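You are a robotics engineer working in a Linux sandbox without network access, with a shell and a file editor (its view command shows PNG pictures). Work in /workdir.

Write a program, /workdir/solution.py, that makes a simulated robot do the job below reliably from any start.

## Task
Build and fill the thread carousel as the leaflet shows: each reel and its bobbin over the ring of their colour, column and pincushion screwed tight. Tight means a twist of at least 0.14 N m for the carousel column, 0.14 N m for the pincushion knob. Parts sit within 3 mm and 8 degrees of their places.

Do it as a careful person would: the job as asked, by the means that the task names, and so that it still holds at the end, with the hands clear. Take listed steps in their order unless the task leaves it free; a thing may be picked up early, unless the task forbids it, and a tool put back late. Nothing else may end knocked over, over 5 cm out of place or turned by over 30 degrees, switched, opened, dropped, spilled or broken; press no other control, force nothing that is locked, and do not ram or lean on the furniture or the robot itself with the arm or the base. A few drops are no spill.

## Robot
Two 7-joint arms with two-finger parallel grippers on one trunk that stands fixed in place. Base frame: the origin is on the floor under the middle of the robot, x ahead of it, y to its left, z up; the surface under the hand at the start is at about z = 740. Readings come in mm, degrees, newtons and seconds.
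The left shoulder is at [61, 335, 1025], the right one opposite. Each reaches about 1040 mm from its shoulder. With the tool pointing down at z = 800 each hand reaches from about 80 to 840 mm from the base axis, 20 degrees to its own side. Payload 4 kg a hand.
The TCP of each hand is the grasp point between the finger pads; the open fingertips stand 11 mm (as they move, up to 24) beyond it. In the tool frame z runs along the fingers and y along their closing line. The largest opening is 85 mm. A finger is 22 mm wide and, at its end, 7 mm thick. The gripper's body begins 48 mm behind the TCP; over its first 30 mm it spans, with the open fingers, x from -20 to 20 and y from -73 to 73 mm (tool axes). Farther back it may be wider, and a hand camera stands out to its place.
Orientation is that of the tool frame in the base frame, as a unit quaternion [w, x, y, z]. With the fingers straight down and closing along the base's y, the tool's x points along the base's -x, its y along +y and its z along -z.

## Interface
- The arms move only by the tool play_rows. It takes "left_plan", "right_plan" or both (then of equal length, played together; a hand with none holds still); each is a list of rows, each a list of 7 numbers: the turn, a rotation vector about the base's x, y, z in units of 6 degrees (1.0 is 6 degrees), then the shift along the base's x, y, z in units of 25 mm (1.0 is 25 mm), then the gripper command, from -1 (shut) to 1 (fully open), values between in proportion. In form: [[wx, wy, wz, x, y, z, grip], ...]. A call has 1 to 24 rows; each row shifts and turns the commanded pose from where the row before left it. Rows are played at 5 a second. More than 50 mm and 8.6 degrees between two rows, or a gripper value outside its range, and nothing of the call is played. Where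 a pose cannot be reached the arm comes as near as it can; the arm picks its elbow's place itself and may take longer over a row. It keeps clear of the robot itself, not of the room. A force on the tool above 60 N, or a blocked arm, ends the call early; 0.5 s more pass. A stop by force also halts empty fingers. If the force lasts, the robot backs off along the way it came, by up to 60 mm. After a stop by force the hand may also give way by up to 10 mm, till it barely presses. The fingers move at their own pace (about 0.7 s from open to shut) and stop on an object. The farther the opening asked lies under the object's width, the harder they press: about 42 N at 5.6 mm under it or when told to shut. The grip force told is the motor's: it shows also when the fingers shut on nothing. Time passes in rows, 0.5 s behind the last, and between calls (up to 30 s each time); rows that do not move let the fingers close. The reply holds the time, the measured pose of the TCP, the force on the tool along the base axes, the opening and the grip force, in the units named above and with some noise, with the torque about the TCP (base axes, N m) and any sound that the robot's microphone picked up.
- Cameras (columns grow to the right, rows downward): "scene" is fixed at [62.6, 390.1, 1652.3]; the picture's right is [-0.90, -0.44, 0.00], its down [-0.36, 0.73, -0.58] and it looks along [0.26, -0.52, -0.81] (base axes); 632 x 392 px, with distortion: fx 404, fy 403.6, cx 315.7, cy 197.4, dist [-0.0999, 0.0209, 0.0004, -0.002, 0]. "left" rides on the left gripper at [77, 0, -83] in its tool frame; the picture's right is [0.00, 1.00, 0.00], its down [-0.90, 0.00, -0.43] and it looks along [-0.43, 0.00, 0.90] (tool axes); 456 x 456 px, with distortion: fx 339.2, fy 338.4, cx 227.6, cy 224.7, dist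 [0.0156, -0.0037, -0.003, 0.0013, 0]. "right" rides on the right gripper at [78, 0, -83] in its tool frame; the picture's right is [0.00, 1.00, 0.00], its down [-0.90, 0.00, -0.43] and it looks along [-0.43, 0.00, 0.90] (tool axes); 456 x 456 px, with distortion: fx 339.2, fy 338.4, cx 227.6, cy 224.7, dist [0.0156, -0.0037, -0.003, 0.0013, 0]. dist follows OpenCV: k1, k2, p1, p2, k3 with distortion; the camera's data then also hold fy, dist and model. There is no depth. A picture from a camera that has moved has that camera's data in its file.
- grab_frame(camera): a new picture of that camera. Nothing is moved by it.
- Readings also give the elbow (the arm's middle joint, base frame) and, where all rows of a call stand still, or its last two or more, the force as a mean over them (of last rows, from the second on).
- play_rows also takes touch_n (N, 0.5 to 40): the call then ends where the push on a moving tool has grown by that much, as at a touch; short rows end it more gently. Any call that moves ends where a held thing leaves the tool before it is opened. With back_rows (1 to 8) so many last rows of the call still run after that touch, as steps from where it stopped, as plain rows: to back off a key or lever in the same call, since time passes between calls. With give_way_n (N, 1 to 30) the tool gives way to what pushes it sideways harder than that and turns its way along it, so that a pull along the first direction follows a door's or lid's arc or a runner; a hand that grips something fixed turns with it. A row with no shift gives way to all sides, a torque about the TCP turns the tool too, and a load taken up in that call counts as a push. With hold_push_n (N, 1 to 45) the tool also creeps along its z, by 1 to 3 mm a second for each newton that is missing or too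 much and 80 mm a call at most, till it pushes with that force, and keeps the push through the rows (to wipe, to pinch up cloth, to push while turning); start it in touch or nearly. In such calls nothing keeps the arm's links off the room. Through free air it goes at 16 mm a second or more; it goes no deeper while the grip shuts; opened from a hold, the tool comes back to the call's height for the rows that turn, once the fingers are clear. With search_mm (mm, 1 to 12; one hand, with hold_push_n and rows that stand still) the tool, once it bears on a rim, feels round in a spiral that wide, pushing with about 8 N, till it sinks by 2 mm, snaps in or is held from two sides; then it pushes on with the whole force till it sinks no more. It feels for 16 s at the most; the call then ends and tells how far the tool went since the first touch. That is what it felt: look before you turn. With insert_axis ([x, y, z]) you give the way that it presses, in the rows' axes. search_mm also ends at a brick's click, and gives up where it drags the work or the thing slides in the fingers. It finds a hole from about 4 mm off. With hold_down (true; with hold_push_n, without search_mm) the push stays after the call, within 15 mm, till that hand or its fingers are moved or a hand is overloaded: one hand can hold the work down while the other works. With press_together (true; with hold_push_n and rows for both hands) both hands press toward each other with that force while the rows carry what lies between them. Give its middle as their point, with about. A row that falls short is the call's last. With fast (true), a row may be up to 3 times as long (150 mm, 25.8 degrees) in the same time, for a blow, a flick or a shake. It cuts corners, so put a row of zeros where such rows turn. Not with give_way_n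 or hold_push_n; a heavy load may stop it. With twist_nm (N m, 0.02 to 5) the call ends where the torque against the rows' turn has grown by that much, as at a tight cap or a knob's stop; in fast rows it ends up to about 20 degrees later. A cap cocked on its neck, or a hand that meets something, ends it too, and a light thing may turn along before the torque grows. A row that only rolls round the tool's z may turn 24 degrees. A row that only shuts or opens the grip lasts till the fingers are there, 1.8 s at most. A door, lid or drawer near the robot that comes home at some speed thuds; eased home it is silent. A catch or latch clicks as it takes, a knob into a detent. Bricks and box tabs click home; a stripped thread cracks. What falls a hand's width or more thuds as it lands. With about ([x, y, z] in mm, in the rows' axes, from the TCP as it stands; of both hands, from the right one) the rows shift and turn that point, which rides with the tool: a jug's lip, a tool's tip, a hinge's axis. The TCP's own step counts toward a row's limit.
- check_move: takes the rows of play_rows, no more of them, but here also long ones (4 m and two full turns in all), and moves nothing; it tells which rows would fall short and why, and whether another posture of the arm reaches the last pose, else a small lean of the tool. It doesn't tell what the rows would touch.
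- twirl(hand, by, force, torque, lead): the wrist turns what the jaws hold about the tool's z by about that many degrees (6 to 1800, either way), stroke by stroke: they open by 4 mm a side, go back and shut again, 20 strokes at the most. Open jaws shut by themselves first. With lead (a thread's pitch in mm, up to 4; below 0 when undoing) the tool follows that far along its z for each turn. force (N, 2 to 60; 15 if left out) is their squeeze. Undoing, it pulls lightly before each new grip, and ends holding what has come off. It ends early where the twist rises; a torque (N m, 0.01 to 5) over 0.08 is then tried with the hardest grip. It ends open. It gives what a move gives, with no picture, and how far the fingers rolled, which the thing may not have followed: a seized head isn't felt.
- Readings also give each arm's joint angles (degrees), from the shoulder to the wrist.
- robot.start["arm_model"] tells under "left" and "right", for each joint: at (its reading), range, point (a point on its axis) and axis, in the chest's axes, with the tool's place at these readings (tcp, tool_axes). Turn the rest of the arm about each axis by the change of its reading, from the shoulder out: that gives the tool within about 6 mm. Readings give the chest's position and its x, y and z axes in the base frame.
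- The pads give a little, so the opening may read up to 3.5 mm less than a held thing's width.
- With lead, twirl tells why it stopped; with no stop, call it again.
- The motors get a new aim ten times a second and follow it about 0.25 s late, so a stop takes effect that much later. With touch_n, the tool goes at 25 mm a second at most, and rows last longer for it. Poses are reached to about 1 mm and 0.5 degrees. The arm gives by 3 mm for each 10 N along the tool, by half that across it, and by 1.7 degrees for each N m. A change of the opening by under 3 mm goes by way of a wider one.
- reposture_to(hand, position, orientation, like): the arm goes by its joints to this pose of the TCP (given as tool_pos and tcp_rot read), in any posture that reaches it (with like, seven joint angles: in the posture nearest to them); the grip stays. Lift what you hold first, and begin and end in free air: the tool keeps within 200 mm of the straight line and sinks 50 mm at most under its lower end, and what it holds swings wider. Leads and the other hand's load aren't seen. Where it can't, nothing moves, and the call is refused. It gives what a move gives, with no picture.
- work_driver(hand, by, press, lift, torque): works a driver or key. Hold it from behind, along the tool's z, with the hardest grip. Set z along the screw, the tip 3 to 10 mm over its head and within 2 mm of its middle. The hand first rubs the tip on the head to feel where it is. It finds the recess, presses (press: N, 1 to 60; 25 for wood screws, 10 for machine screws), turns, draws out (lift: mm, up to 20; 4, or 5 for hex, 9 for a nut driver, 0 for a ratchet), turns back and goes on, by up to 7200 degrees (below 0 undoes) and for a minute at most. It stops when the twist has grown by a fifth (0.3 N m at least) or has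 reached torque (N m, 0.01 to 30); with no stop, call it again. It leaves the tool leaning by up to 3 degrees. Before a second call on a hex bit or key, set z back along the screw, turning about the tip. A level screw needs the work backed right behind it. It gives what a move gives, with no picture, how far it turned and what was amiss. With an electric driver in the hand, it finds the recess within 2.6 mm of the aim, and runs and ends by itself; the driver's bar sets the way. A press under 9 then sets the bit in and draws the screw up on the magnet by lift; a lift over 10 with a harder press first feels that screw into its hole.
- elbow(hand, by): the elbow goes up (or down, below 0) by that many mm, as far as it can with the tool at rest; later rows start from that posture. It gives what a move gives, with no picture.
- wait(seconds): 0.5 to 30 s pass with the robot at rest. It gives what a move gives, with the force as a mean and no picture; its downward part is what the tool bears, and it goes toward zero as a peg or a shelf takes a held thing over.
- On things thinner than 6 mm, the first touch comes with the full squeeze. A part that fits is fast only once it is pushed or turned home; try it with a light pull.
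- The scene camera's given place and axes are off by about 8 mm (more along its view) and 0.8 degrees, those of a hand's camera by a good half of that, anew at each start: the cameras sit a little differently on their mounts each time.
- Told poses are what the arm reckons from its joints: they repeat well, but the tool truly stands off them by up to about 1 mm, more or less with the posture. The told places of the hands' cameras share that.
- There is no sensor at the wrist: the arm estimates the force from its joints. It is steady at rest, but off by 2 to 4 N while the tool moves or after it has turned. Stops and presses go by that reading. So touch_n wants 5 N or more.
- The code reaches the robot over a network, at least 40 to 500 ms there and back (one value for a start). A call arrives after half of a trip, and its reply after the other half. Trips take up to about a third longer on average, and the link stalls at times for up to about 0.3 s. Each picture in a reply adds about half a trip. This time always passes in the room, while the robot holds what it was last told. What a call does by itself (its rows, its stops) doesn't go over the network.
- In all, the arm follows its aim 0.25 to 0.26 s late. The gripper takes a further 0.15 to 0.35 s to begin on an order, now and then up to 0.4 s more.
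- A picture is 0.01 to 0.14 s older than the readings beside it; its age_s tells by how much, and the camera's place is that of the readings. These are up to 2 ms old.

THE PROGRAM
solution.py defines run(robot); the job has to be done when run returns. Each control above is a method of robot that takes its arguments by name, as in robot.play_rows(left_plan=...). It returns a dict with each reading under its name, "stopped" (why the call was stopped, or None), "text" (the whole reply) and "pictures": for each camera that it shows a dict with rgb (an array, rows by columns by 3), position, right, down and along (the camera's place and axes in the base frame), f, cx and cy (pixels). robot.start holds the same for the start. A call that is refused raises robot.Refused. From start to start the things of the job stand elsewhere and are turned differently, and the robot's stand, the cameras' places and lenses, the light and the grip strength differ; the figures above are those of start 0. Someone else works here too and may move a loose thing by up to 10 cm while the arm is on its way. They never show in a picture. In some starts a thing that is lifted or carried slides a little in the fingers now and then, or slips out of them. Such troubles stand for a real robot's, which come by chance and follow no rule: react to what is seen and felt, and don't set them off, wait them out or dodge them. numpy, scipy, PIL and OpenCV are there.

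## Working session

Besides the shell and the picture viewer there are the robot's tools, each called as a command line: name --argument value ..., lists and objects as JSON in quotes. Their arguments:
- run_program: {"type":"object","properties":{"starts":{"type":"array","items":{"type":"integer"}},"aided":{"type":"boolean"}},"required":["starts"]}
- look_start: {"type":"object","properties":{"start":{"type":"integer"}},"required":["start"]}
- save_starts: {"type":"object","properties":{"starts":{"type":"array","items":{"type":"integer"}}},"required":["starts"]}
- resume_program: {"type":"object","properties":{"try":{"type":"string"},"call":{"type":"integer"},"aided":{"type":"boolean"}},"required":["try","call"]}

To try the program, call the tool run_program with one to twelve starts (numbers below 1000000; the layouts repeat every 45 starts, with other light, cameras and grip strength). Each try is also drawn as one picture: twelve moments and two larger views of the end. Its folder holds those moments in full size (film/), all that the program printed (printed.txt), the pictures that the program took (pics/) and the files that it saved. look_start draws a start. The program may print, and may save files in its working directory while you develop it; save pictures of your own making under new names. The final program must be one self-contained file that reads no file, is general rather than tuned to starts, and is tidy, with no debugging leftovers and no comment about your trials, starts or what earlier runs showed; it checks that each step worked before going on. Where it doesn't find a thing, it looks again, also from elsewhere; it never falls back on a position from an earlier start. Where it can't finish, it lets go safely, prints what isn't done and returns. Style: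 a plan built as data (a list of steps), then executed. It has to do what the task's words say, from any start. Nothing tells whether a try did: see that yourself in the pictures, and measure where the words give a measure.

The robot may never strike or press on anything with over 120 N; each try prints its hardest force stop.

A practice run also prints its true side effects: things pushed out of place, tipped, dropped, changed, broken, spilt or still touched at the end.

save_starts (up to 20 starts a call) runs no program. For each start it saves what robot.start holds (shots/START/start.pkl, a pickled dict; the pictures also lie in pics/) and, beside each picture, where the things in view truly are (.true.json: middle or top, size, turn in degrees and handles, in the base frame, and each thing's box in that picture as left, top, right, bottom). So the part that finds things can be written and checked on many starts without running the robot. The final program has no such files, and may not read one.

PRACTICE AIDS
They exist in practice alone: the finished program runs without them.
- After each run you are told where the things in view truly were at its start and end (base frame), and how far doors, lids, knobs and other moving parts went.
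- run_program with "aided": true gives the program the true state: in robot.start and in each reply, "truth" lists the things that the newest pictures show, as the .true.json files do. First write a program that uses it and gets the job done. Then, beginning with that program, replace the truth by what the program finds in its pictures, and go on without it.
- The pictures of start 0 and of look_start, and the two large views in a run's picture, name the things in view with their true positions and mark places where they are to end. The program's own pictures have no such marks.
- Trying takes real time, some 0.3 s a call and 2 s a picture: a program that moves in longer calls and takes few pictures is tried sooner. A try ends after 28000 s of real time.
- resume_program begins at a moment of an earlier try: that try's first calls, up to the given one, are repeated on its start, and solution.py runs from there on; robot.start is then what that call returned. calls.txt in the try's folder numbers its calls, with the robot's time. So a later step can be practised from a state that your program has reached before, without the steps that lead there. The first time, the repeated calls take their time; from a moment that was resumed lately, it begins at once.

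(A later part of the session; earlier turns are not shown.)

run_program --starts '[2,3,9]' --aided true

```text
start 2: the program ran to its end; ended at 1822 s after 811 calls; force stops 0; side effects: none; picture: runs/021_start2/film.png
truly, at the start (base frame, mm): carousel foot middle [570.0, 18.0, 774.0], turned 105.0 degrees; nylon bearing washer middle [401.0, -42.0, 742.0], turned -9.0 degrees; large carousel tier middle [473.0, 262.0, 764.0], turned -86.0 degrees; small carousel tier middle [515.0, 461.0, 756.0], turned -23.0 degrees; wooden reel peg middle [659.0, -133.0, 791.0], turned -90.0 degrees; cotton reel middle [734.0, -88.0, 767.0], turned -64.0 degrees; steel bobbin middle [582.0, -423.0, 746.0], turned -36.0 degrees; wooden reel peg middle [659.0, -193.0, 791.0], turned -90.0 degrees; cotton reel middle [719.0, 67.0, 767.0], turned 20.0 degrees; steel bobbin middle [382.0, -128.0, 746.0], turned -130.0 degrees; wooden reel peg middle [659.0, -253.0, 791.0], turned -90.0 degrees; cotton reel middle [636.0, -396.0, 767.0], turned 80.0 degrees; steel bobbin middle [630.0, 157.0, 755.0], turned 34.0 degrees; wooden reel peg middle [659.0, -313.0, 791.0], turned -90.0 degrees; cotton reel middle [502.0, -391.0, 755.0], turned -179.0 degrees; steel bobbin middle [726.0, -402.0, 746.0], turned -115.0 degrees
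truly, at the end (base frame, mm): large carousel tier middle [570.0, 18.0, 780.0], turned -98.0 degrees; small carousel tier middle [570.0, 19.0, 886.0], turned -100.0 degrees; cotton reel middle [579.0, 80.0, 806.0], turned -140.0 degrees; steel bobbin middle [580.0, 79.0, 839.0], turned -53.0 degrees; wooden reel peg middle [632.0, 9.0, 810.0], turned -110.0 degrees; cotton reel middle [509.0, 27.0, 806.0], turned 18.0 degrees; steel bobbin middle [510.0, 28.0, 839.0], turned -132.0 degrees; wooden reel peg middle [579.0, 80.0, 810.0], turned -106.0 degrees; wooden reel peg middle [509.0, 28.0, 810.0], turned -85.0 degrees; cotton reel middle [631.0, 9.0, 806.0], turned -109.0 degrees; steel bobbin middle [631.0, 10.0, 839.0], turned -116.0 degrees; china thimble middle [538.0, 23.0, 891.0], turned -136.0 degrees; china thimble middle [590.0, 44.0, 891.0], turned -68.0 degrees; china thimble middle [581.0, -12.0, 891.0], turned 84.0 degrees; pincushion knob middle [570.0, 18.0, 919.0], turned 171.0 degrees; black bobbin basket middle [572.0, -656.0, 747.0], turned -90.0 degrees
yellow peg: the carousel is not where it was
green reel: the carousel is not where it was
knob: the knob is not where it was
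first thimble: the carousel is not where it was
second thimble: the left arm cannot go to [ 354. -338.  791.]
second thimble: the left arm cannot go to [ 356. -338.  798.]
second thimble: the left arm cannot go to [ 356. -339.  798.]
The carousel is built and filled.

start 3: the program ran to its end; ended at 1097 s after 544 calls; force stops 0; side effects: none; picture: runs/021_start3/film.png
truly, at the start (base frame, mm): carousel foot middle [463.0, 20.0, 774.0], turned -95.0 degrees; nylon bearing washer middle [606.0, -260.0, 748.0], turned 57.0 degrees; large carousel tier middle [345.0, 356.0, 764.0], turned -154.0 degrees; small carousel tier middle [549.0, 413.0, 762.0], turned 63.0 degrees; wooden reel peg middle [559.0, -133.0, 791.0], turned -90.0 degrees; cotton reel middle [460.0, -163.0, 776.0], turned -176.0 degrees; steel bobbin middle [302.0, -115.0, 755.0], turned 94.0 degrees; wooden reel peg middle [559.0, -193.0, 791.0], turned -90.0 degrees; cotton reel middle [360.0, -316.0, 776.0], turned -138.0 degrees; steel bobbin middle [482.0, -399.0, 746.0], turned -104.0 degrees; wooden reel peg middle [559.0, -253.0, 791.0], turned -90.0 degrees; cotton reel middle [288.0, -372.0, 767.0], turned -51.0 degrees; steel bobbin middle [279.0, 21.0, 746.0], turned 145.0 degrees; wooden reel peg middle [559.0, -313.0, 791.0], turned -90.0 degrees; cotton reel middle [370.0, -239.0, 776.0], turned 124.0 degrees; steel bobbin middle [466.0, -295.0, 755.0], turned 153.0 degrees
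truly, at the end (base frame, mm): carousel foot middle [463.0, 20.0, 774.0], turned -95.0 degrees; large carousel tier middle [464.0, 20.0, 780.0], turned -168.0 degrees; small carousel tier middle [463.0, 19.0, 886.0], turned 41.0 degrees; cotton reel middle [526.0, 32.0, 806.0], turned 168.0 degrees; steel bobbin middle [526.0, 33.0, 839.0], turned 150.0 degrees; china thimble middle [589.0, -172.0, 761.0], turned -64.0 degrees; pincushion knob middle [633.0, 201.0, 759.0], turned -131.0 degrees; black bobbin basket middle [472.0, -656.0, 747.0], turned -90.0 degrees; tier board middle [439.0, 267.0, 744.0], turned -90.0 degrees; yellow buttonhole cam middle [557.0, -648.0, 747.0], turned -90.0 degrees; reel board middle [447.0, -223.0, 752.0], turned -90.0 degrees; long spool spindle middle [632.0, -669.0, 793.0], turned -90.0 degrees
knob: the left arm cannot go to [ 463.   19. 1012.]
knob: the left arm cannot go to [ 463.   19. 1015.]
knob: the knob slipped out of the fingers
knob: there is no way to take the knob
knob: there is no way to take the knob
knob: there is no way to take the knob
knob: there is no way to take the knob
knob: there is no way to take the knob
knob: there is no way to take the knob
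knob: there is no way to take the knob
Stopped: the knob could not be fitted.
Not done: knob, first thimble, second thimble, third thimble

start 9: the program ran to its end; ended at 1193 s after 704 calls; force stops 0; side effects: none; picture: runs/021_start9/film.png
truly, at the start (base frame, mm): carousel foot middle [631.0, 93.0, 774.0], turned -93.0 degrees; nylon bearing washer middle [482.0, 96.0, 742.0], turned 131.0 degrees; large carousel tier middle [513.0, 345.0, 764.0], turned 63.0 degrees; small carousel tier middle [709.0, 427.0, 765.0], turned 91.0 degrees; wooden reel peg middle [709.0, -83.0, 791.0], turned -90.0 degrees; cotton reel middle [775.0, -156.0, 767.0], turned 127.0 degrees; steel bobbin middle [518.0, -241.0, 755.0], turned -133.0 degrees; wooden reel peg middle [709.0, -143.0, 791.0], turned -90.0 degrees; cotton reel middle [696.0, -12.0, 755.0], turned 174.0 degrees; steel bobbin middle [602.0, -210.0, 755.0], turned 40.0 degrees; wooden reel peg middle [709.0, -203.0, 791.0], turned -90.0 degrees; cotton reel middle [438.0, -17.0, 767.0], turned 12.0 degrees; steel bobbin middle [511.0, -32.0, 750.0], turned -1.0 degrees; wooden reel peg middle [709.0, -263.0, 791.0], turned -90.0 degrees; cotton reel middle [618.0, -261.0, 776.0], turned 105.0 degrees; steel bobbin middle [501.0, -305.0, 751.0], turned 121.0 degrees
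truly, at the end (base frame, mm): carousel foot middle [631.0, 93.0, 774.0], turned -93.0 degrees; large carousel tier middle [631.0, 93.0, 780.0], turned 64.0 degrees; small carousel tier middle [709.0, 427.0, 765.0], turned 91.0 degrees; cotton reel middle [775.0, -156.0, 767.0], turned 127.0 degrees; cotton reel middle [696.0, -12.0, 755.0], turned 174.0 degrees; steel bobbin middle [602.0, -210.0, 755.0], turned 40.0 degrees; wooden reel peg middle [601.0, 37.0, 810.0], turned -44.0 degrees; cotton reel middle [658.0, 148.0, 806.0], turned 12.0 degrees; steel bobbin middle [511.0, -32.0, 750.0], turned -1.0 degrees; wooden reel peg middle [688.0, 65.0, 810.0], turned -44.0 degrees; cotton reel middle [575.0, 120.0, 806.0], turned 60.0 degrees; china thimble middle [614.0, -372.0, 752.0], turned 44.0 degrees; carousel column middle [631.0, 93.0, 855.0], turned -88.0 degrees; pincushion knob middle [757.0, -8.0, 757.0], turned 93.0 degrees; black bobbin basket middle [622.0, -606.0, 747.0], turned -90.0 degrees; tier board middle [595.0, 323.0, 744.0], turned -88.0 degrees
washer: the washer slipped out of the fingers
red reel: the red reel is not to be found
red reel: the red reel is not to be found
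red reel: the red reel is not to be found
red reel: the red reel is not to be found
red reel: the red reel is not to be found
red reel: the red reel is not to be found
red reel: the red reel is not to be found
red reel: the red reel is not to be found
red reel: the red reel is not to be found
red reel: the red reel is not to be found
Stopped: the red reel could not be fitted.
Not done: red reel, yellow reel, green bobbin, blue bobbin, red bobbin, yellow bobbin, small tier, knob, first thimble, second thimble, third thimble
```

```bash
cd /workdir; cd runs/021_start3; awk '/^== knob/,0' log.txt | cut -c1-260 | head -120
```

```text
== knob after call 450 at 934s
  choose (<knob [599.4 244.8 743.2] tilt 22.1 s 1.01>, knob) -> ([left cost 3.2 pick [608.1 240.9 777.4   9.   20.1 -24. ] 1.7 place [460.6  21.9 937.8   0.   -0.  -45. ] 0.0], True)  cpu 0.4
    #452 939s play_ l  n16 [604.7, 241.0, 835.7] F [-0.6, 0.0, 0.8] Tz 0.1 g 33.6 0.1  
    #453 941s play_ l  n1 [604.7, 241.0, 835.6] F [0.9, 1.1, -0.2] Tz 0.06 g 85.2 0.1  
  update (<knob [597.7 237.2 742.8] tilt 25.9 s 0.98>, knob, (v454), 14) -> None  cpu 0.3
  choose (<knob [597.7 237.2 742.8] tilt 25.9 s 0.98>, knob, left) -> ([left cost 2.7 pick [611.7 243.7 774.6 -10.9  23.5   9.9] 1.3 place [463.4  19.1 937.8   0.   -0.   45. ] 0.3], True)  cpu 0.1
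    #456 945s play_ l  n9 [612.3, 244.5, 821.3] F [-0.2, -0.4, 0.3] Tz -0.14 g 85.2 0.0  
  update (<knob [598.2 238.4 743.7] tilt 25.3 s 0.98>, knob, (v454, v457), 5) -> None  cpu 0.5
  choose (<knob [598.2 238.4 743.7] tilt 25.3 s 0.98>, knob, left) -> ([left cost 2.2 pick [611.9 244.6 775.6 -10.4  23.1   9.2] 0.8 place [463.4  19.1 937.8   0.   -0.   -0. ] 0.2], True)  cpu 0.1
    #458 948s play_ l  n1 [612.2, 244.3, 821.2] F [1.1, 0.5, -0.6] Tz -0.11 g 48.4 0.1  
    #459 949s play_ l  n2 [612.1, 243.9, 807.9] F [-0.3, 1.5, 0.8] Tz 0.2 g 48.4 0.0  
    #460 951s play_ l {'touch_n': 7} n7 [611.7, 244.1, 775.6] F [-0.2, 0.0, -0.9] Tz -0.09 g 48.4 0.1  
    #461 953s play_ l  n1 [611.8, 244.2, 776.1] F [0.3, -0.3, -0.8] Tz -0.21 g 40.4 22.8  
  grip (<knob [598.2 238.4 743.7] tilt 25.3 s 0.98>, [left cost 2.2 pick [611.9 244.6 775.6 -10.4  23.1   9.2] 0.8 place [463.4  19.1 937.8   0.   -0.   -0. ] 0.2]) -> None <knob [ 0.4  0.  35.7] tilt 179.9 s 0.98> cpu 0.0
    #462 954s play_ l {'touch_n': 14} n5 [611.7, 245.0, 795.1] F [-0.8, 0.7, 0.4] Tz 0.01 g 40.0 22.9  
    #463 check ['left hand would fall short: row 7 (row 7: joint 6 at its end (1 is at the shoulder); short by 14.0 mm and 0.0 degrees; another posture of the arm reaches the last pose)']
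    #464 956s play_ l  n1 [611.7, 245.1, 795.1] F [-1.9, 0.0, 0.2] Tz -0.02 g 40.0 23.1  
    #466 958s play_ l  n4 [612.4, 244.5, 822.9] F [-0.9, 0.4, 0.7] Tz 0.01 g 40.0 22.8  
    #467 961s play_ l {'touch_n': 6} n11 [612.2, 244.4, 776.1] F [0.7, -1.2, 0.0] Tz -0.05 g 40.0 23.1 stopped in row 11 (left hand): TOUCH 
    #468 963s play_ l  n1 [612.1, 244.4, 776.0] F [-0.6, -0.2, -0.6] Tz 0.02 g 48.0 0.1  
    #469 964s play_ l  n5 [612.1, 244.6, 822.0] F [1.5, -0.4, -2.4] Tz -0.27 g 48.0 0.0  
    #470 968s play_ l  n11 [329.8, 501.7, 1040.0] F [1.0, -0.5, -1.6] Tz -0.02 g 48.0 0.1  
    #471 969s repos l  n0 [329.8, 502.8, 1039.4] F [0.4, 0.1, -1.3] Tz 0.02 g 48.0 0.2  
  recover (<knob [598.9 238.1 743.6] tilt 24.9 s 0.98>) -> None  cpu 0.0
  choose (<knob [598.9 238.1 743.6] tilt 24.9 s 0.98>, knob) -> ([left cost 2.2 pick [611.3 243.9 773.  -10.5  22.6  10. ] 1.7 place [463.4  19.1 934.9   0.   -0.   -0. ] 0.1], True)  cpu 0.1
    #473 973s play_ l  n11 [604.4, 242.8, 837.5] F [0.2, -0.5, -1.9] Tz 0.01 g 48.0 0.0  
    #474 975s play_ l  n1 [605.3, 242.0, 837.4] F [-0.3, -0.3, -1.0] Tz 0.0 g 85.2 0.1  
  update (<knob [599.8 241.4 744. ] tilt 22.9 s 0.98>, knob, (v475), 14) -> None  cpu 0.3
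  choose (<knob [599.8 241.4 744. ] tilt 22.9 s 0.98>, knob, left) -> ([left cost 3.2 pick [609.9 242.8 778.   -0.8  22.8 -13. ] 1.5 place [462.4  22.9 937.8   0.   -0.  -75. ] 0.2], True)  cpu 0.2
    #477 979s play_ l  n10 [609.4, 242.2, 822.2] F [2.2, 0.2, -0.8] Tz -0.05 g 85.2 0.0  
  update (<knob [601.1 244.7 746.3] tilt 25.4 s 1.00>, knob, (v475, v478), 5) -> None  cpu 0.5
  choose (<knob [601.1 244.7 746.3] tilt 25.4 s 1.00>, knob, left) -> ([left cost 2.7 pick [610.1 237.5 779.9  15.9  19.8 -38.8] 1.1 place [459.5  20.1 937.8   0.   -0.  -15. ] 0.2], True)  cpu 0.2
    #480 983s play_ l  n6 [610.0, 238.6, 825.0] F [0.4, -0.1, -2.1] Tz -0.1 g 85.2 0.1  
  update (<knob [600.9 244.  746. ] tilt 24.3 s 1.00>, knob, (v475, v478, v481), 5) -> None  cpu 0.7
  choose (<knob [600.9 244.  746. ] tilt 24.3 s 1.00>, knob, left) -> ([left cost 3.1 pick [613.8 235.1 780.8  13.7  20.  -34.5] 0.7 place [463.4  19.1 940.7   0.   -0.  -30. ] 0.2], True)  cpu 0.2
    #482 986s play_ l  n1 [610.4, 238.4, 825.0] F [1.1, -0.5, -2.4] Tz -0.11 g 48.0 0.1  
    #483 987s play_ l  n2 [614.2, 234.5, 810.2] F [1.0, 0.0, -1.6] Tz 0.03 g 48.0 0.1  
    #484 989s play_ l {'touch_n': 7} n6 [613.6, 235.2, 780.8] F [-0.5, 0.3, -0.5] Tz 0.09 g 48.0 0.0  
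    #485 991s play_ l  n1 [614.2, 235.0, 782.7] F [0.1, -1.3, 1.1] Tz -0.05 g 39.1 23.1  
  grip (<knob [600.9 244.  746. ] tilt 24.3 s 1.00>, [left cost 3.1 pick [613.8 235.1 780.8  13.7  20.  -34.5] 0.7 place [463.4  19.1 940.7   0.   -0.  -30. ] 0.2]) -> None <knob [ 0.3  0.  40.1] tilt 179.8 s 1.00> cpu 0.0
    #486 992s play_ l {'touch_n': 14} n5 [613.8, 235.1, 801.0] F [-0.9, 0.8, 0.2] Tz -0.17 g 37.6 22.9  
    #487 check ['left hand would fall short: row 8 (row 8: joint 6 at its end (1 is at the shoulder); short by 18.0 mm and 1.0 degrees; another posture of the arm reaches the last pose)']
    #488 994s play_ l  n1 [613.6, 235.2, 800.6] F [-0.1, 1.0, 1.0] Tz -0.16 g 37.6 22.8  
    #490 996s play_ l  n4 [613.5, 234.9, 825.7] F [0.0, 1.1, 1.0] Tz 0.09 g 25.9 0.0  
  ! recover (<knob [600.9 244.  746. ] tilt 24.3 s 1.00>) Mishap('the knob slipped out of the fingers')
    #491 997s play_ l  n1 [613.1, 235.2, 824.7] F [-0.6, 0.7, 2.1] Tz 0.13 g 25.9 0.0 stopped in row 1 (left hand): the held thing left the tool 
    #492 998s play_ l  n1 [613.1, 235.2, 824.7] F [-1.3, 1.1, 1.8] Tz 0.12 g 48.0 0.1  
    #493 1000s play_ l  n5 [613.0, 235.6, 864.4] F [0.2, 1.6, 0.7] Tz -0.21 g 48.0 0.1  
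    #494 1004s play_ l  n11 [330.5, 502.4, 1041.0] F [-1.0, 0.9, 1.3] Tz 0.0 g 48.0 0.2  
    #495 1006s repos l  n0 [330.0, 502.7, 1039.3] F [-1.2, 0.4, 1.4] Tz 0.11 g 48.0 0.0  
  recover (<knob [599.8 244.4 788. ] tilt 24.5 s 1.00>) -> None  cpu 0.0
    #497 1010s play_ l  n11 [613.0, 202.9, 917.8] F [-1.0, 0.8, -0.3] Tz 0.02 g 48.0 0.0  
    #498 1012s play_ l  n1 [612.5, 201.8, 916.6] F [-0.8, 1.0, 0.4] Tz 0.05 g 85.2 0.1  
    #501 1018s play_ l  n19 [625.7, 274.4, 914.7] F [-1.1, 1.2, 0.6] Tz 0.04 g 85.2 0.1  
    #503 1025s play_ l  n10 [329.5, 502.3, 1040.0] F [-0.5, -0.8, 0.9] Tz -0.06 g 85.2 0.0  
    #504 1026s repos l  n0 [329.9, 502.1, 1039.6] F [-0.2, 0.0, 2.6] Tz -0.1 g 85.2 0.0  
    #505 1028s play_ r  n1 [329.9, -502.3, 1039.4] F [-0.3, 0.3, -0.6] Tz -0.11 g 85.2 0.0  
    #506 1030s play_ r  n4 [235.1, -389.4, 976.9] F [-0.5, 0.0, -0.5] Tz -0.18 g 85.2 0.0  
    #508 1032s play_ r  n7 [234.3, -130.8, 976.7] F [-1.2, 0.8, -0.6] Tz -0.21 g 85.2 0.1  
    #510 1035s play_ r  n4 [386.6, -129.4, 977.1] F [-0.6, -0.9, -0.2] Tz -0.17 g 85.2 0.0  
    #512 1038s play_ r  n7 [383.8, -390.5, 977.9] F [-0.4, -0.2, 0.4] Tz 0.02 g 85.2 0.2  
    #514 1040s play_ r  n4 [526.0, -389.5, 976.5] F [-0.7, 0.4, -0.1] Tz -0.14 g 85.2 0.0  
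    #516 1042s play_ r  n7 [525.1, -129.5, 977.2] F [-0.8, 0.1, -1.1] Tz -0.02 g 85.2 0.1  
    #518 1044s play_ r  n2 [573.7, -130.1, 976.7] F [-0.4, -0.5, 0.3] Tz -0.16 g 85.2 0.0  
    #520 1048s play_ r  n7 [574.3, -389.0, 977.8] F [0.2, 0.2, 0.0] Tz -0.08 g 85.2 0.0  
    #522 1051s play_ r  n7 [330.4, -502.7, 1039.5] F [0.6, 0.5, -0.6] Tz 0.01 g 85.2 0.1  
    #523 1053s play_ l  n4 [235.3, 390.0, 977.0] F [-1.2, 2.4, 1.3] Tz 0.16 g 85.2 0.0  
    #525 1056s play_ l  n7 [234.3, 130.6, 977.3] F [-0.6, 1.3, 1.5] Tz 0.11 g 85.2 0.1  
    #527 1058s play_ l  n4 [386.6, 130.1, 976.6] F [-1.0, 1.5, 1.5] Tz 0.08 g 85.2 0.1  
    #529 1061s play_ l  n7 [384.0, 389.8, 978.7] F [-0.9, 0.2, 1.8] Tz 0.09 g 85.2 0.0  
    #531 1063s play_ l  n4 [526.0, 389.8, 975.5] F [-2.3, 1.5, 1.9] Tz 0.12 g 85.2 0.0  
    #533 1067s play_ l  n7 [525.0, 130.7, 977.7] F [-1.9, 0.9, 1.8] Tz 0.09 g 85.2 0.1  
    #535 1068s play_ l  n2 [573.7, 131.1, 976.2] F [-1.4, 1.3, 2.3] Tz 0.01 g 85.2 0.0  
    #537 1072s play_ l  n7 [573.5, 388.9, 977.3] F [-1.6, 1.0, 1.7] Tz 0.05 g 85.2 0.1  
    #539 1074s play_ l  n7 [329.6, 501.4, 1040.4] F [0.5, 1.2, 2.0] Tz 0.03 g 85.2 0.1  
  search (<knob [632.1 201.1 740. ] tilt 0.0 s 0.67>, knob) -> None  cpu 7.8
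  choose (<knob [632.1 201.1 740. ] tilt 0.0 s 0.67>, knob) -> ([left cost 1.3 pick [632.1 201.1 772.4   0.    0.  -30. ] 0.8 place [463.4  19.1 934.9   0.   -0.   -0. ] 0.1], True)  cpu 0.1
    #541 1082s play_ l  n12 [630.9, 201.7, 835.0] F [-0.2, 0.7, 2.4] Tz -0.02 g 85.2 0.2  
  update (<knob [618.9 192.1 758.1] tilt 92.2 s 0.61>, knob, (v542), 14) -> None  cpu 0.2
  ! choose (<knob [618.9 192.1 758.1] tilt 92.2 s 0.61>, knob, left) Mishap('there is no way to take the knob')
    #543 1090s play_ l  n12 [331.3, 502.4, 1039.8] F [-0.9, 1.5, 1.7] Tz 0.08 g 85.2 0.0  
    #544 1097s repos l  n0 [330.0, 502.7, 1040.3] F [-0.5, 1.4, 1.4] Tz 0.07 g 85.2 0.0  
  recover (<knob [618.9 192.1 758.1] tilt 92.2 s 0.61>) -> None  cpu 0.0
  ! choose (<knob [618.9 192.1 758.1] tilt 92.2 s 0.61>, knob) Mishap('there is no way to take the knob')
  recover (<knob [618.9 192.1 758.1] tilt 92.2 s 0.61>) -> None  cpu 0.0
  ! choose (<knob [618.9 192.1 758.1] tilt 92.2 s 0.61>, knob) Mishap('there is no way to take the knob')
  recover (<knob [618.9 192.1 758.1] tilt 92.2 s 0.61>) -> None  cpu 0.0
  ! choose (<knob [618.9 192.1 758.1] tilt 92.2 s 0.61>, knob) Mishap('there is no way to take the knob')
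  recover (<knob [618.9 192.1 758.1] tilt 92.2 s 0.61>) -> None  cpu 0.0
  ! choose (<knob [618.9 192.1 758.1] tilt 92.2 s 0.61>, knob) Mishap('there is no way to take the knob')
  recover (<knob [618.9 192.1 758.1] tilt 92.2 s 0.61>) -> None  cpu 0.0
  ! choose (<knob [618.9 192.1 758.1] tilt 92.2 s 0.61>, knob) Mishap('there is no way to take the knob')
  recover (<knob [618.9 192.1 758.1] tilt 92.2 s 0.61>) -> None  cpu 0.0
  ! choose (<knob [618.9 192.1 758.1] tilt 92.2 s 0.61>, knob) Mishap('there is no way to take the knob')
  recover (<knob [618.9 192.1 758.1] tilt 92.2 s 0.61>) -> None  cpu 0.0
```

View /workdir/runs/021_start3/film.png

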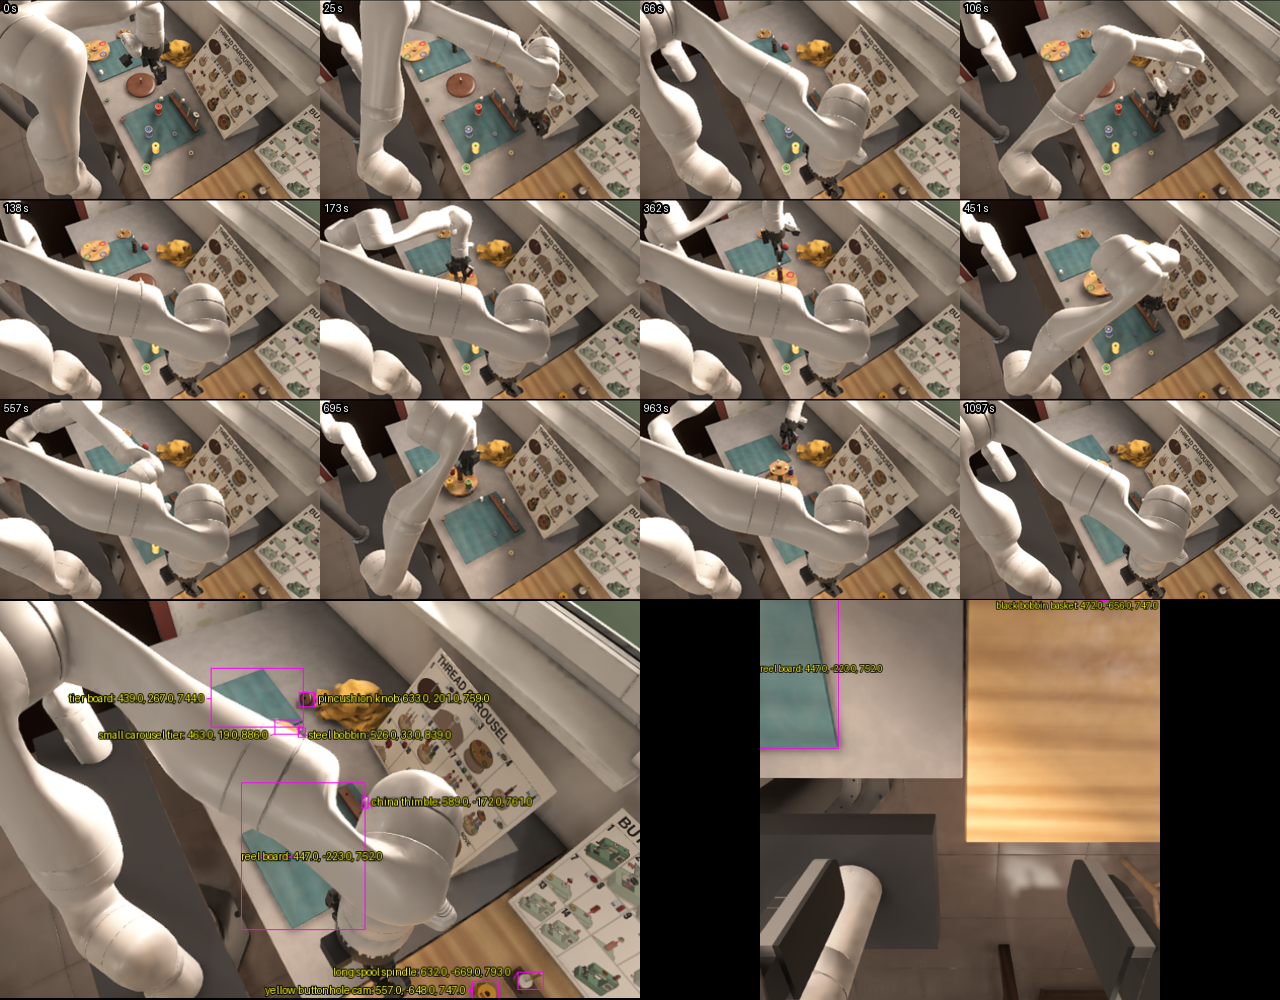

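```bash
cd /workdir/runs/021_start2; grep -nE '^==|^  !|is_seated|search|recover|insert|catch|find_car' log.txt | cut -c1-200
```

```text
43:== washer after call 36 at 57s
63:  insert (right, washer) -> True off [-0.4 -0.5 -0.4] cpu 0.0
67:  is_seated (right, <washer [569.6  17.5 760.1] tilt 0.8 s 1.10>, washer) -> True  ERR [ 0.6 -0.5  0.4] tilt 1/0 cpu 0.1
68:== large tier after call 58 at 109s
91:  insert (left, large tier) -> True off [0.4 0.2 0.1] cpu 0.0
95:  is_seated (left, <large tier [569.7  17.6 764.6] tilt 0.3 s 0.93>, large tier) -> True  ERR [-0.3 -0.5 -0.6] tilt 0/0 cpu 1.8
96:== column after call 85 at 152s
117:  insert (left, column) -> True off [ 1.2 -0.2  4.8] cpu 0.0
118:    #106 181s play_ l {'hold_push_n': 5, 'insert_axis': [0, 0, -1]} n4 [569.2, 18.0, 887.8] F [2.0, -0.4, 4.2] Tz -0.02 g 25.6 38.6  
119:    #107 184s play_ l {'hold_push_n': 5, 'insert_axis': [0, 0, -1]} n9 [569.3, 18.3, 887.4] F [2.8, -0.3, 3.9] Tz -0.01 g 25.2 38.3  
121:    #109 187s play_ l {'hold_push_n': 2, 'insert_axis': [0, 0, -1]} n4 [569.3, 18.2, 887.4] F [3.0, 0.0, 2.2] Tz -0.16 g 25.2 38.4  
122:  catch_thread (left) -> True  cpu 0.0
130:  is_seated (left, <column [569.9  18.8 796. ] tilt 0.1 s 0.64>, column) -> True  cpu 0.2
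131:== green peg after call 115 at 322s
154:    #138 362s play_ r {'hold_push_n': 8, 'insert_axis': [0, 0, -1]} n10 [572.0, -43.3, 856.7] F [-0.3, -1.5, 7.4] Tz -0.13 g 5.6 36.4  
155:    #139 366s play_ r {'hold_push_n': 8, 'insert_axis': [0, 0, -1], 'search_mm': 4} n10 [571.3, -45.5, 846.1] F [-2.5, 0.4, 2.5] Tz 0.01 g 5.2 37.2 stopped in row 10 (right hand): it sank and bear
156:  insert (right, green peg) -> True off [-0.4 -2.  -2.1] cpu 0.0
160:  is_seated (right, <peg [572.3 -43.4 767.7] tilt 3.6 s 0.74>, green peg) -> True  ERR [ 0.4  0.1 -0.3] tilt 4/4 cpu 0.6
161:== blue peg after call 142 at 369s
182:  insert (right, blue peg) -> True off [-0.3  0.  -1.5] cpu 0.0
186:  is_seated (right, <peg [631.1  21.1 768.1] tilt 0.6 s 0.55>, blue peg) -> True  ERR [ 0.5 -0.1  0.1] tilt 1/0 cpu 0.6
187:== red peg after call 165 at 396s
208:  insert (right, red peg) -> True off [ 0.  -0.1 -1.9] cpu 0.0
212:  is_seated (right, <peg [567.4  79.6 768.3] tilt 0.2 s 0.75>, red peg) -> True  ERR [ 0.4 -0.2  0.3] tilt 0/0 cpu 0.6
213:== yellow peg after call 188 at 427s
234:    #209 455s play_ r {'hold_push_n': 8, 'insert_axis': [0, 0, -1]} n10 [514.4, 13.2, 857.3] F [-1.4, 0.1, 7.7] Tz 0.01 g 5.2 36.5  
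235:    #210 472s play_ r {'hold_push_n': 8, 'insert_axis': [0, 0, -1], 'search_mm': 4} n10 [514.8, 13.6, 856.3] F [-1.3, 0.5, 5.9] Tz -0.04 g 5.2 36.8  ['the right tool went since the first touch: [0
236:  insert (right, yellow peg) -> False off [ 1.3  1.2 12.8] cpu 0.0
243:    #219 483s play_ r {'hold_push_n': 8, 'insert_axis': [0, 0, -1]} n10 [514.6, 15.9, 856.2] F [0.6, -0.6, 7.9] Tz -0.07 g 5.2 36.4  
244:    #220 500s play_ r {'hold_push_n': 8, 'insert_axis': [0, 0, -1], 'search_mm': 4} n10 [515.0, 16.5, 855.7] F [0.1, -0.8, 9.3] Tz -0.14 g 5.2 36.2  ['the right tool went since the first touch: [0
245:  insert (right, yellow peg) -> False off [ 1.5  0.9 12.1] cpu 0.0
257:  recover (<peg [ 655.2 -310.4  752.1] tilt 0.8 s 0.65>) -> None  cpu 0.1
261:  find_carousel () -> None  cpu 1.8
284:    #264 568s play_ r {'hold_push_n': 8, 'insert_axis': [0, 0, -1]} n10 [509.1, 24.6, 850.0] F [-1.8, -0.5, 7.0] Tz 0.05 g 5.2 36.3  
285:  insert (right, yellow peg) -> True off [0.6 0.7 0.5] cpu 0.0
289:  is_seated (right, <peg [508.3  23.  768. ] tilt 0.0 s 0.73>, yellow peg) -> True  ERR [ 0.3 -0.  -0. ] tilt 0/0 cpu 0.6
290:== green reel after call 267 at 572s
311:    #288 602s play_ r {'hold_push_n': 8, 'insert_axis': [0, 0, -1]} n10 [565.3, -48.4, 898.4] F [-1.8, 2.7, 8.2] Tz -0.03 g 30.0 39.4  
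312:    #289 619s play_ r {'hold_push_n': 8, 'insert_axis': [0, 0, -1], 'search_mm': 4} n10 [568.5, -51.6, 895.4] F [-2.2, 0.5, 8.3] Tz 0.08 g 30.0 39.1  ['the right tool went since the first touch: [
313:  insert (right, green reel) -> False off [ 3.6 -8.1 67.5] cpu 0.0
325:  recover (<green reel [ 635.5 -396.1  739.6] tilt 0.5 s 1.02>) -> None  cpu 0.1
328:  find_carousel () -> None  cpu 1.8
351:    #332 687s play_ r {'hold_push_n': 8, 'insert_axis': [0, 0, -1]} n10 [552.2, -44.4, 898.2] F [1.5, -0.8, 7.2] Tz -0.09 g 29.6 39.2  
352:    #333 705s play_ r {'hold_push_n': 8, 'insert_axis': [0, 0, -1], 'search_mm': 4} n10 [554.8, -47.0, 827.5] F [1.1, -1.2, 5.0] Tz 0.16 g 29.6 38.6  ['the right tool went since the first touch: [
353:  insert (right, green reel) -> True off [ 5.  -1.3 -0.1] cpu 0.0
357:  is_seated (right, <green reel [557.2 -42.7 778.3] tilt 0.1 s 0.46>, green reel) -> False  ERR [-3.7  1.3 -0.7] tilt 0/0 cpu 0.7
362:  find_carousel () -> None  cpu 1.8
373:== blue reel after call 353 at 743s
396:  insert (left, blue reel) -> True off [-0.7 -1.7  0. ] cpu 0.0
400:  is_seated (left, <blue reel [629.5   8.  778.7] tilt 0.2 s 0.83>, blue reel) -> True  ERR [-0.4 -1.  -0.3] tilt 0/180 cpu 0.7
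401:== red reel after call 378 at 795s
423:  insert (right, red reel) -> True off [-0.6  0.8 -1.3] cpu 0.0
427:  is_seated (right, <red reel [578.6  81.3 778.8] tilt 0.5 s 0.83>, red reel) -> True  ERR [ 0.5  1.1 -0.2] tilt 1/0 cpu 0.8
428:== yellow reel after call 402 at 835s
451:  insert (left, yellow reel) -> True off [-0.1 -0.6 -1.1] cpu 0.0
455:  is_seated (left, <yellow reel [506.8  26.3 778.5] tilt 1.0 s 0.69>, yellow reel) -> True  ERR [-0.8  1.1 -0.5] tilt 1/0 cpu 0.7
456:== green bobbin after call 427 at 880s
477:  insert (left, green bobbin) -> True off [ 0.2 -0.3 -1.1] cpu 0.0
481:  is_seated (left, <green bobbin [561.8 -44.5 832.3] tilt 0.2 s 0.83>, green bobbin) -> True  ERR [-1.1 -0.5 -1. ] tilt 0/0 cpu 0.8
482:== blue bobbin after call 450 at 911s
505:  insert (right, blue bobbin) -> True off [-0.   0.1 -1.2] cpu 0.0
509:  is_seated (right, <blue bobbin [629.4  10.8 832.6] tilt 0.5 s 0.92>, blue bobbin) -> True  ERR [-0.6 -1.1 -0.7] tilt 1/0 cpu 0.6
510:== red bobbin after call 475 at 948s
532:  insert (right, red bobbin) -> True off [-0.2 -0.2 -1. ] cpu 0.0
536:  is_seated (right, <red bobbin [577.   80.2 832.8] tilt 0.5 s 0.90>, red bobbin) -> True  ERR [-0.   1.2 -0.4] tilt 0/0 cpu 0.7
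537:== yellow bobbin after call 499 at 983s
560:  insert (left, yellow bobbin) -> True off [-0.  -0.1 -1.2] cpu 0.0
564:  is_seated (left, <yellow bobbin [508.4  25.6 832.6] tilt 0.2 s 0.80>, yellow bobbin) -> True  ERR [-0.6 -0.4 -0.6] tilt 0/0 cpu 0.7
565:== small tier after call 524 at 1023s
587:  insert (left, small tier) -> True off [ 0.2 -0.1 -0.2] cpu 0.0
591:  is_seated (left, <small tier [569.2  18.5 869.6] tilt 0.2 s 0.56>, small tier) -> True  ERR [-0.7 -0.5 -0.6] tilt 0/0 cpu 0.5
592:== knob after call 550 at 1058s
620:  ! update (<knob [431.3 267.5 749.2] tilt 0.3 s 1.02>, knob, (v577), 14) Mishap('the knob is not where it was')
623:  recover (<knob [431.3 267.5 749.2] tilt 0.3 s 1.02>) -> None  cpu 0.0
626:  search (<knob [496.4 342.2 748.8] tilt 0.0 s 1.07>, knob) -> None  cpu 0.8
646:  insert (left, knob) -> True off [-0.6 -0.6  7.5] cpu 0.0
647:    #605 1150s play_ l {'hold_push_n': 5, 'insert_axis': [0, 0, -1]} n4 [569.2, 18.4, 938.8] F [-3.7, -0.3, 5.1] Tz -0.12 g 39.3 38.8  
648:    #606 1153s play_ l {'hold_push_n': 5, 'insert_axis': [0, 0, -1]} n9 [570.0, 18.8, 938.2] F [-4.6, 2.5, 5.9] Tz 0.01 g 39.3 38.7  
650:    #608 1156s play_ l {'hold_push_n': 2, 'insert_axis': [0, 0, -1]} n4 [570.0, 18.8, 938.1] F [-2.6, 3.3, 6.1] Tz 0.01 g 39.3 38.9  
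651:  catch_thread (left) -> True  cpu 0.0
660:  is_seated (left, <knob [570.2  18.6 902.5] tilt 0.7 s 0.83>, knob) -> True  cpu 0.2
661:== first thimble after call 615 at 1360s
687:  recover (<thimble [ 362.5 -181.2  739.7] tilt 1.0 s 0.86>) -> None  cpu 0.1
691:  find_carousel () -> None  cpu 1.9
711:  insert (left, first thimble) -> True off [ 0.2 -1.   0.5] cpu 0.0
715:  is_seated (left, <thimble [537.9  23.8 877.2] tilt 0.7 s 0.79>, first thimble) -> True  cpu 0.2
716:== second thimble after call 670 at 1455s
725:  recover (<thimble [ 381.7 -341.2  748.9] tilt 94.0 s 0.87>) -> None  cpu 0.0
733:  recover (<thimble [ 382.8 -340.8  748.7] tilt 93.6 s 0.89>) -> None  cpu 0.0
741:  recover (<thimble [ 383.1 -341.8  748.7] tilt 93.8 s 0.91>) -> None  cpu 0.0
784:  insert (right, second thimble) -> True off [0.3 0.2 0.4] cpu 0.0
788:  is_seated (right, <thimble [582.  -12.2 877.6] tilt 0.5 s 0.78>, second thimble) -> True  cpu 0.2
789:== third thimble after call 733 at 1646s
855:  insert (left, third thimble) -> True off [-0.6 -0.5  0.4] cpu 0.0
859:  is_seated (left, <thimble [590.8  44.3 877.3] tilt 0.2 s 0.51>, third thimble) -> True  cpu 0.2
```

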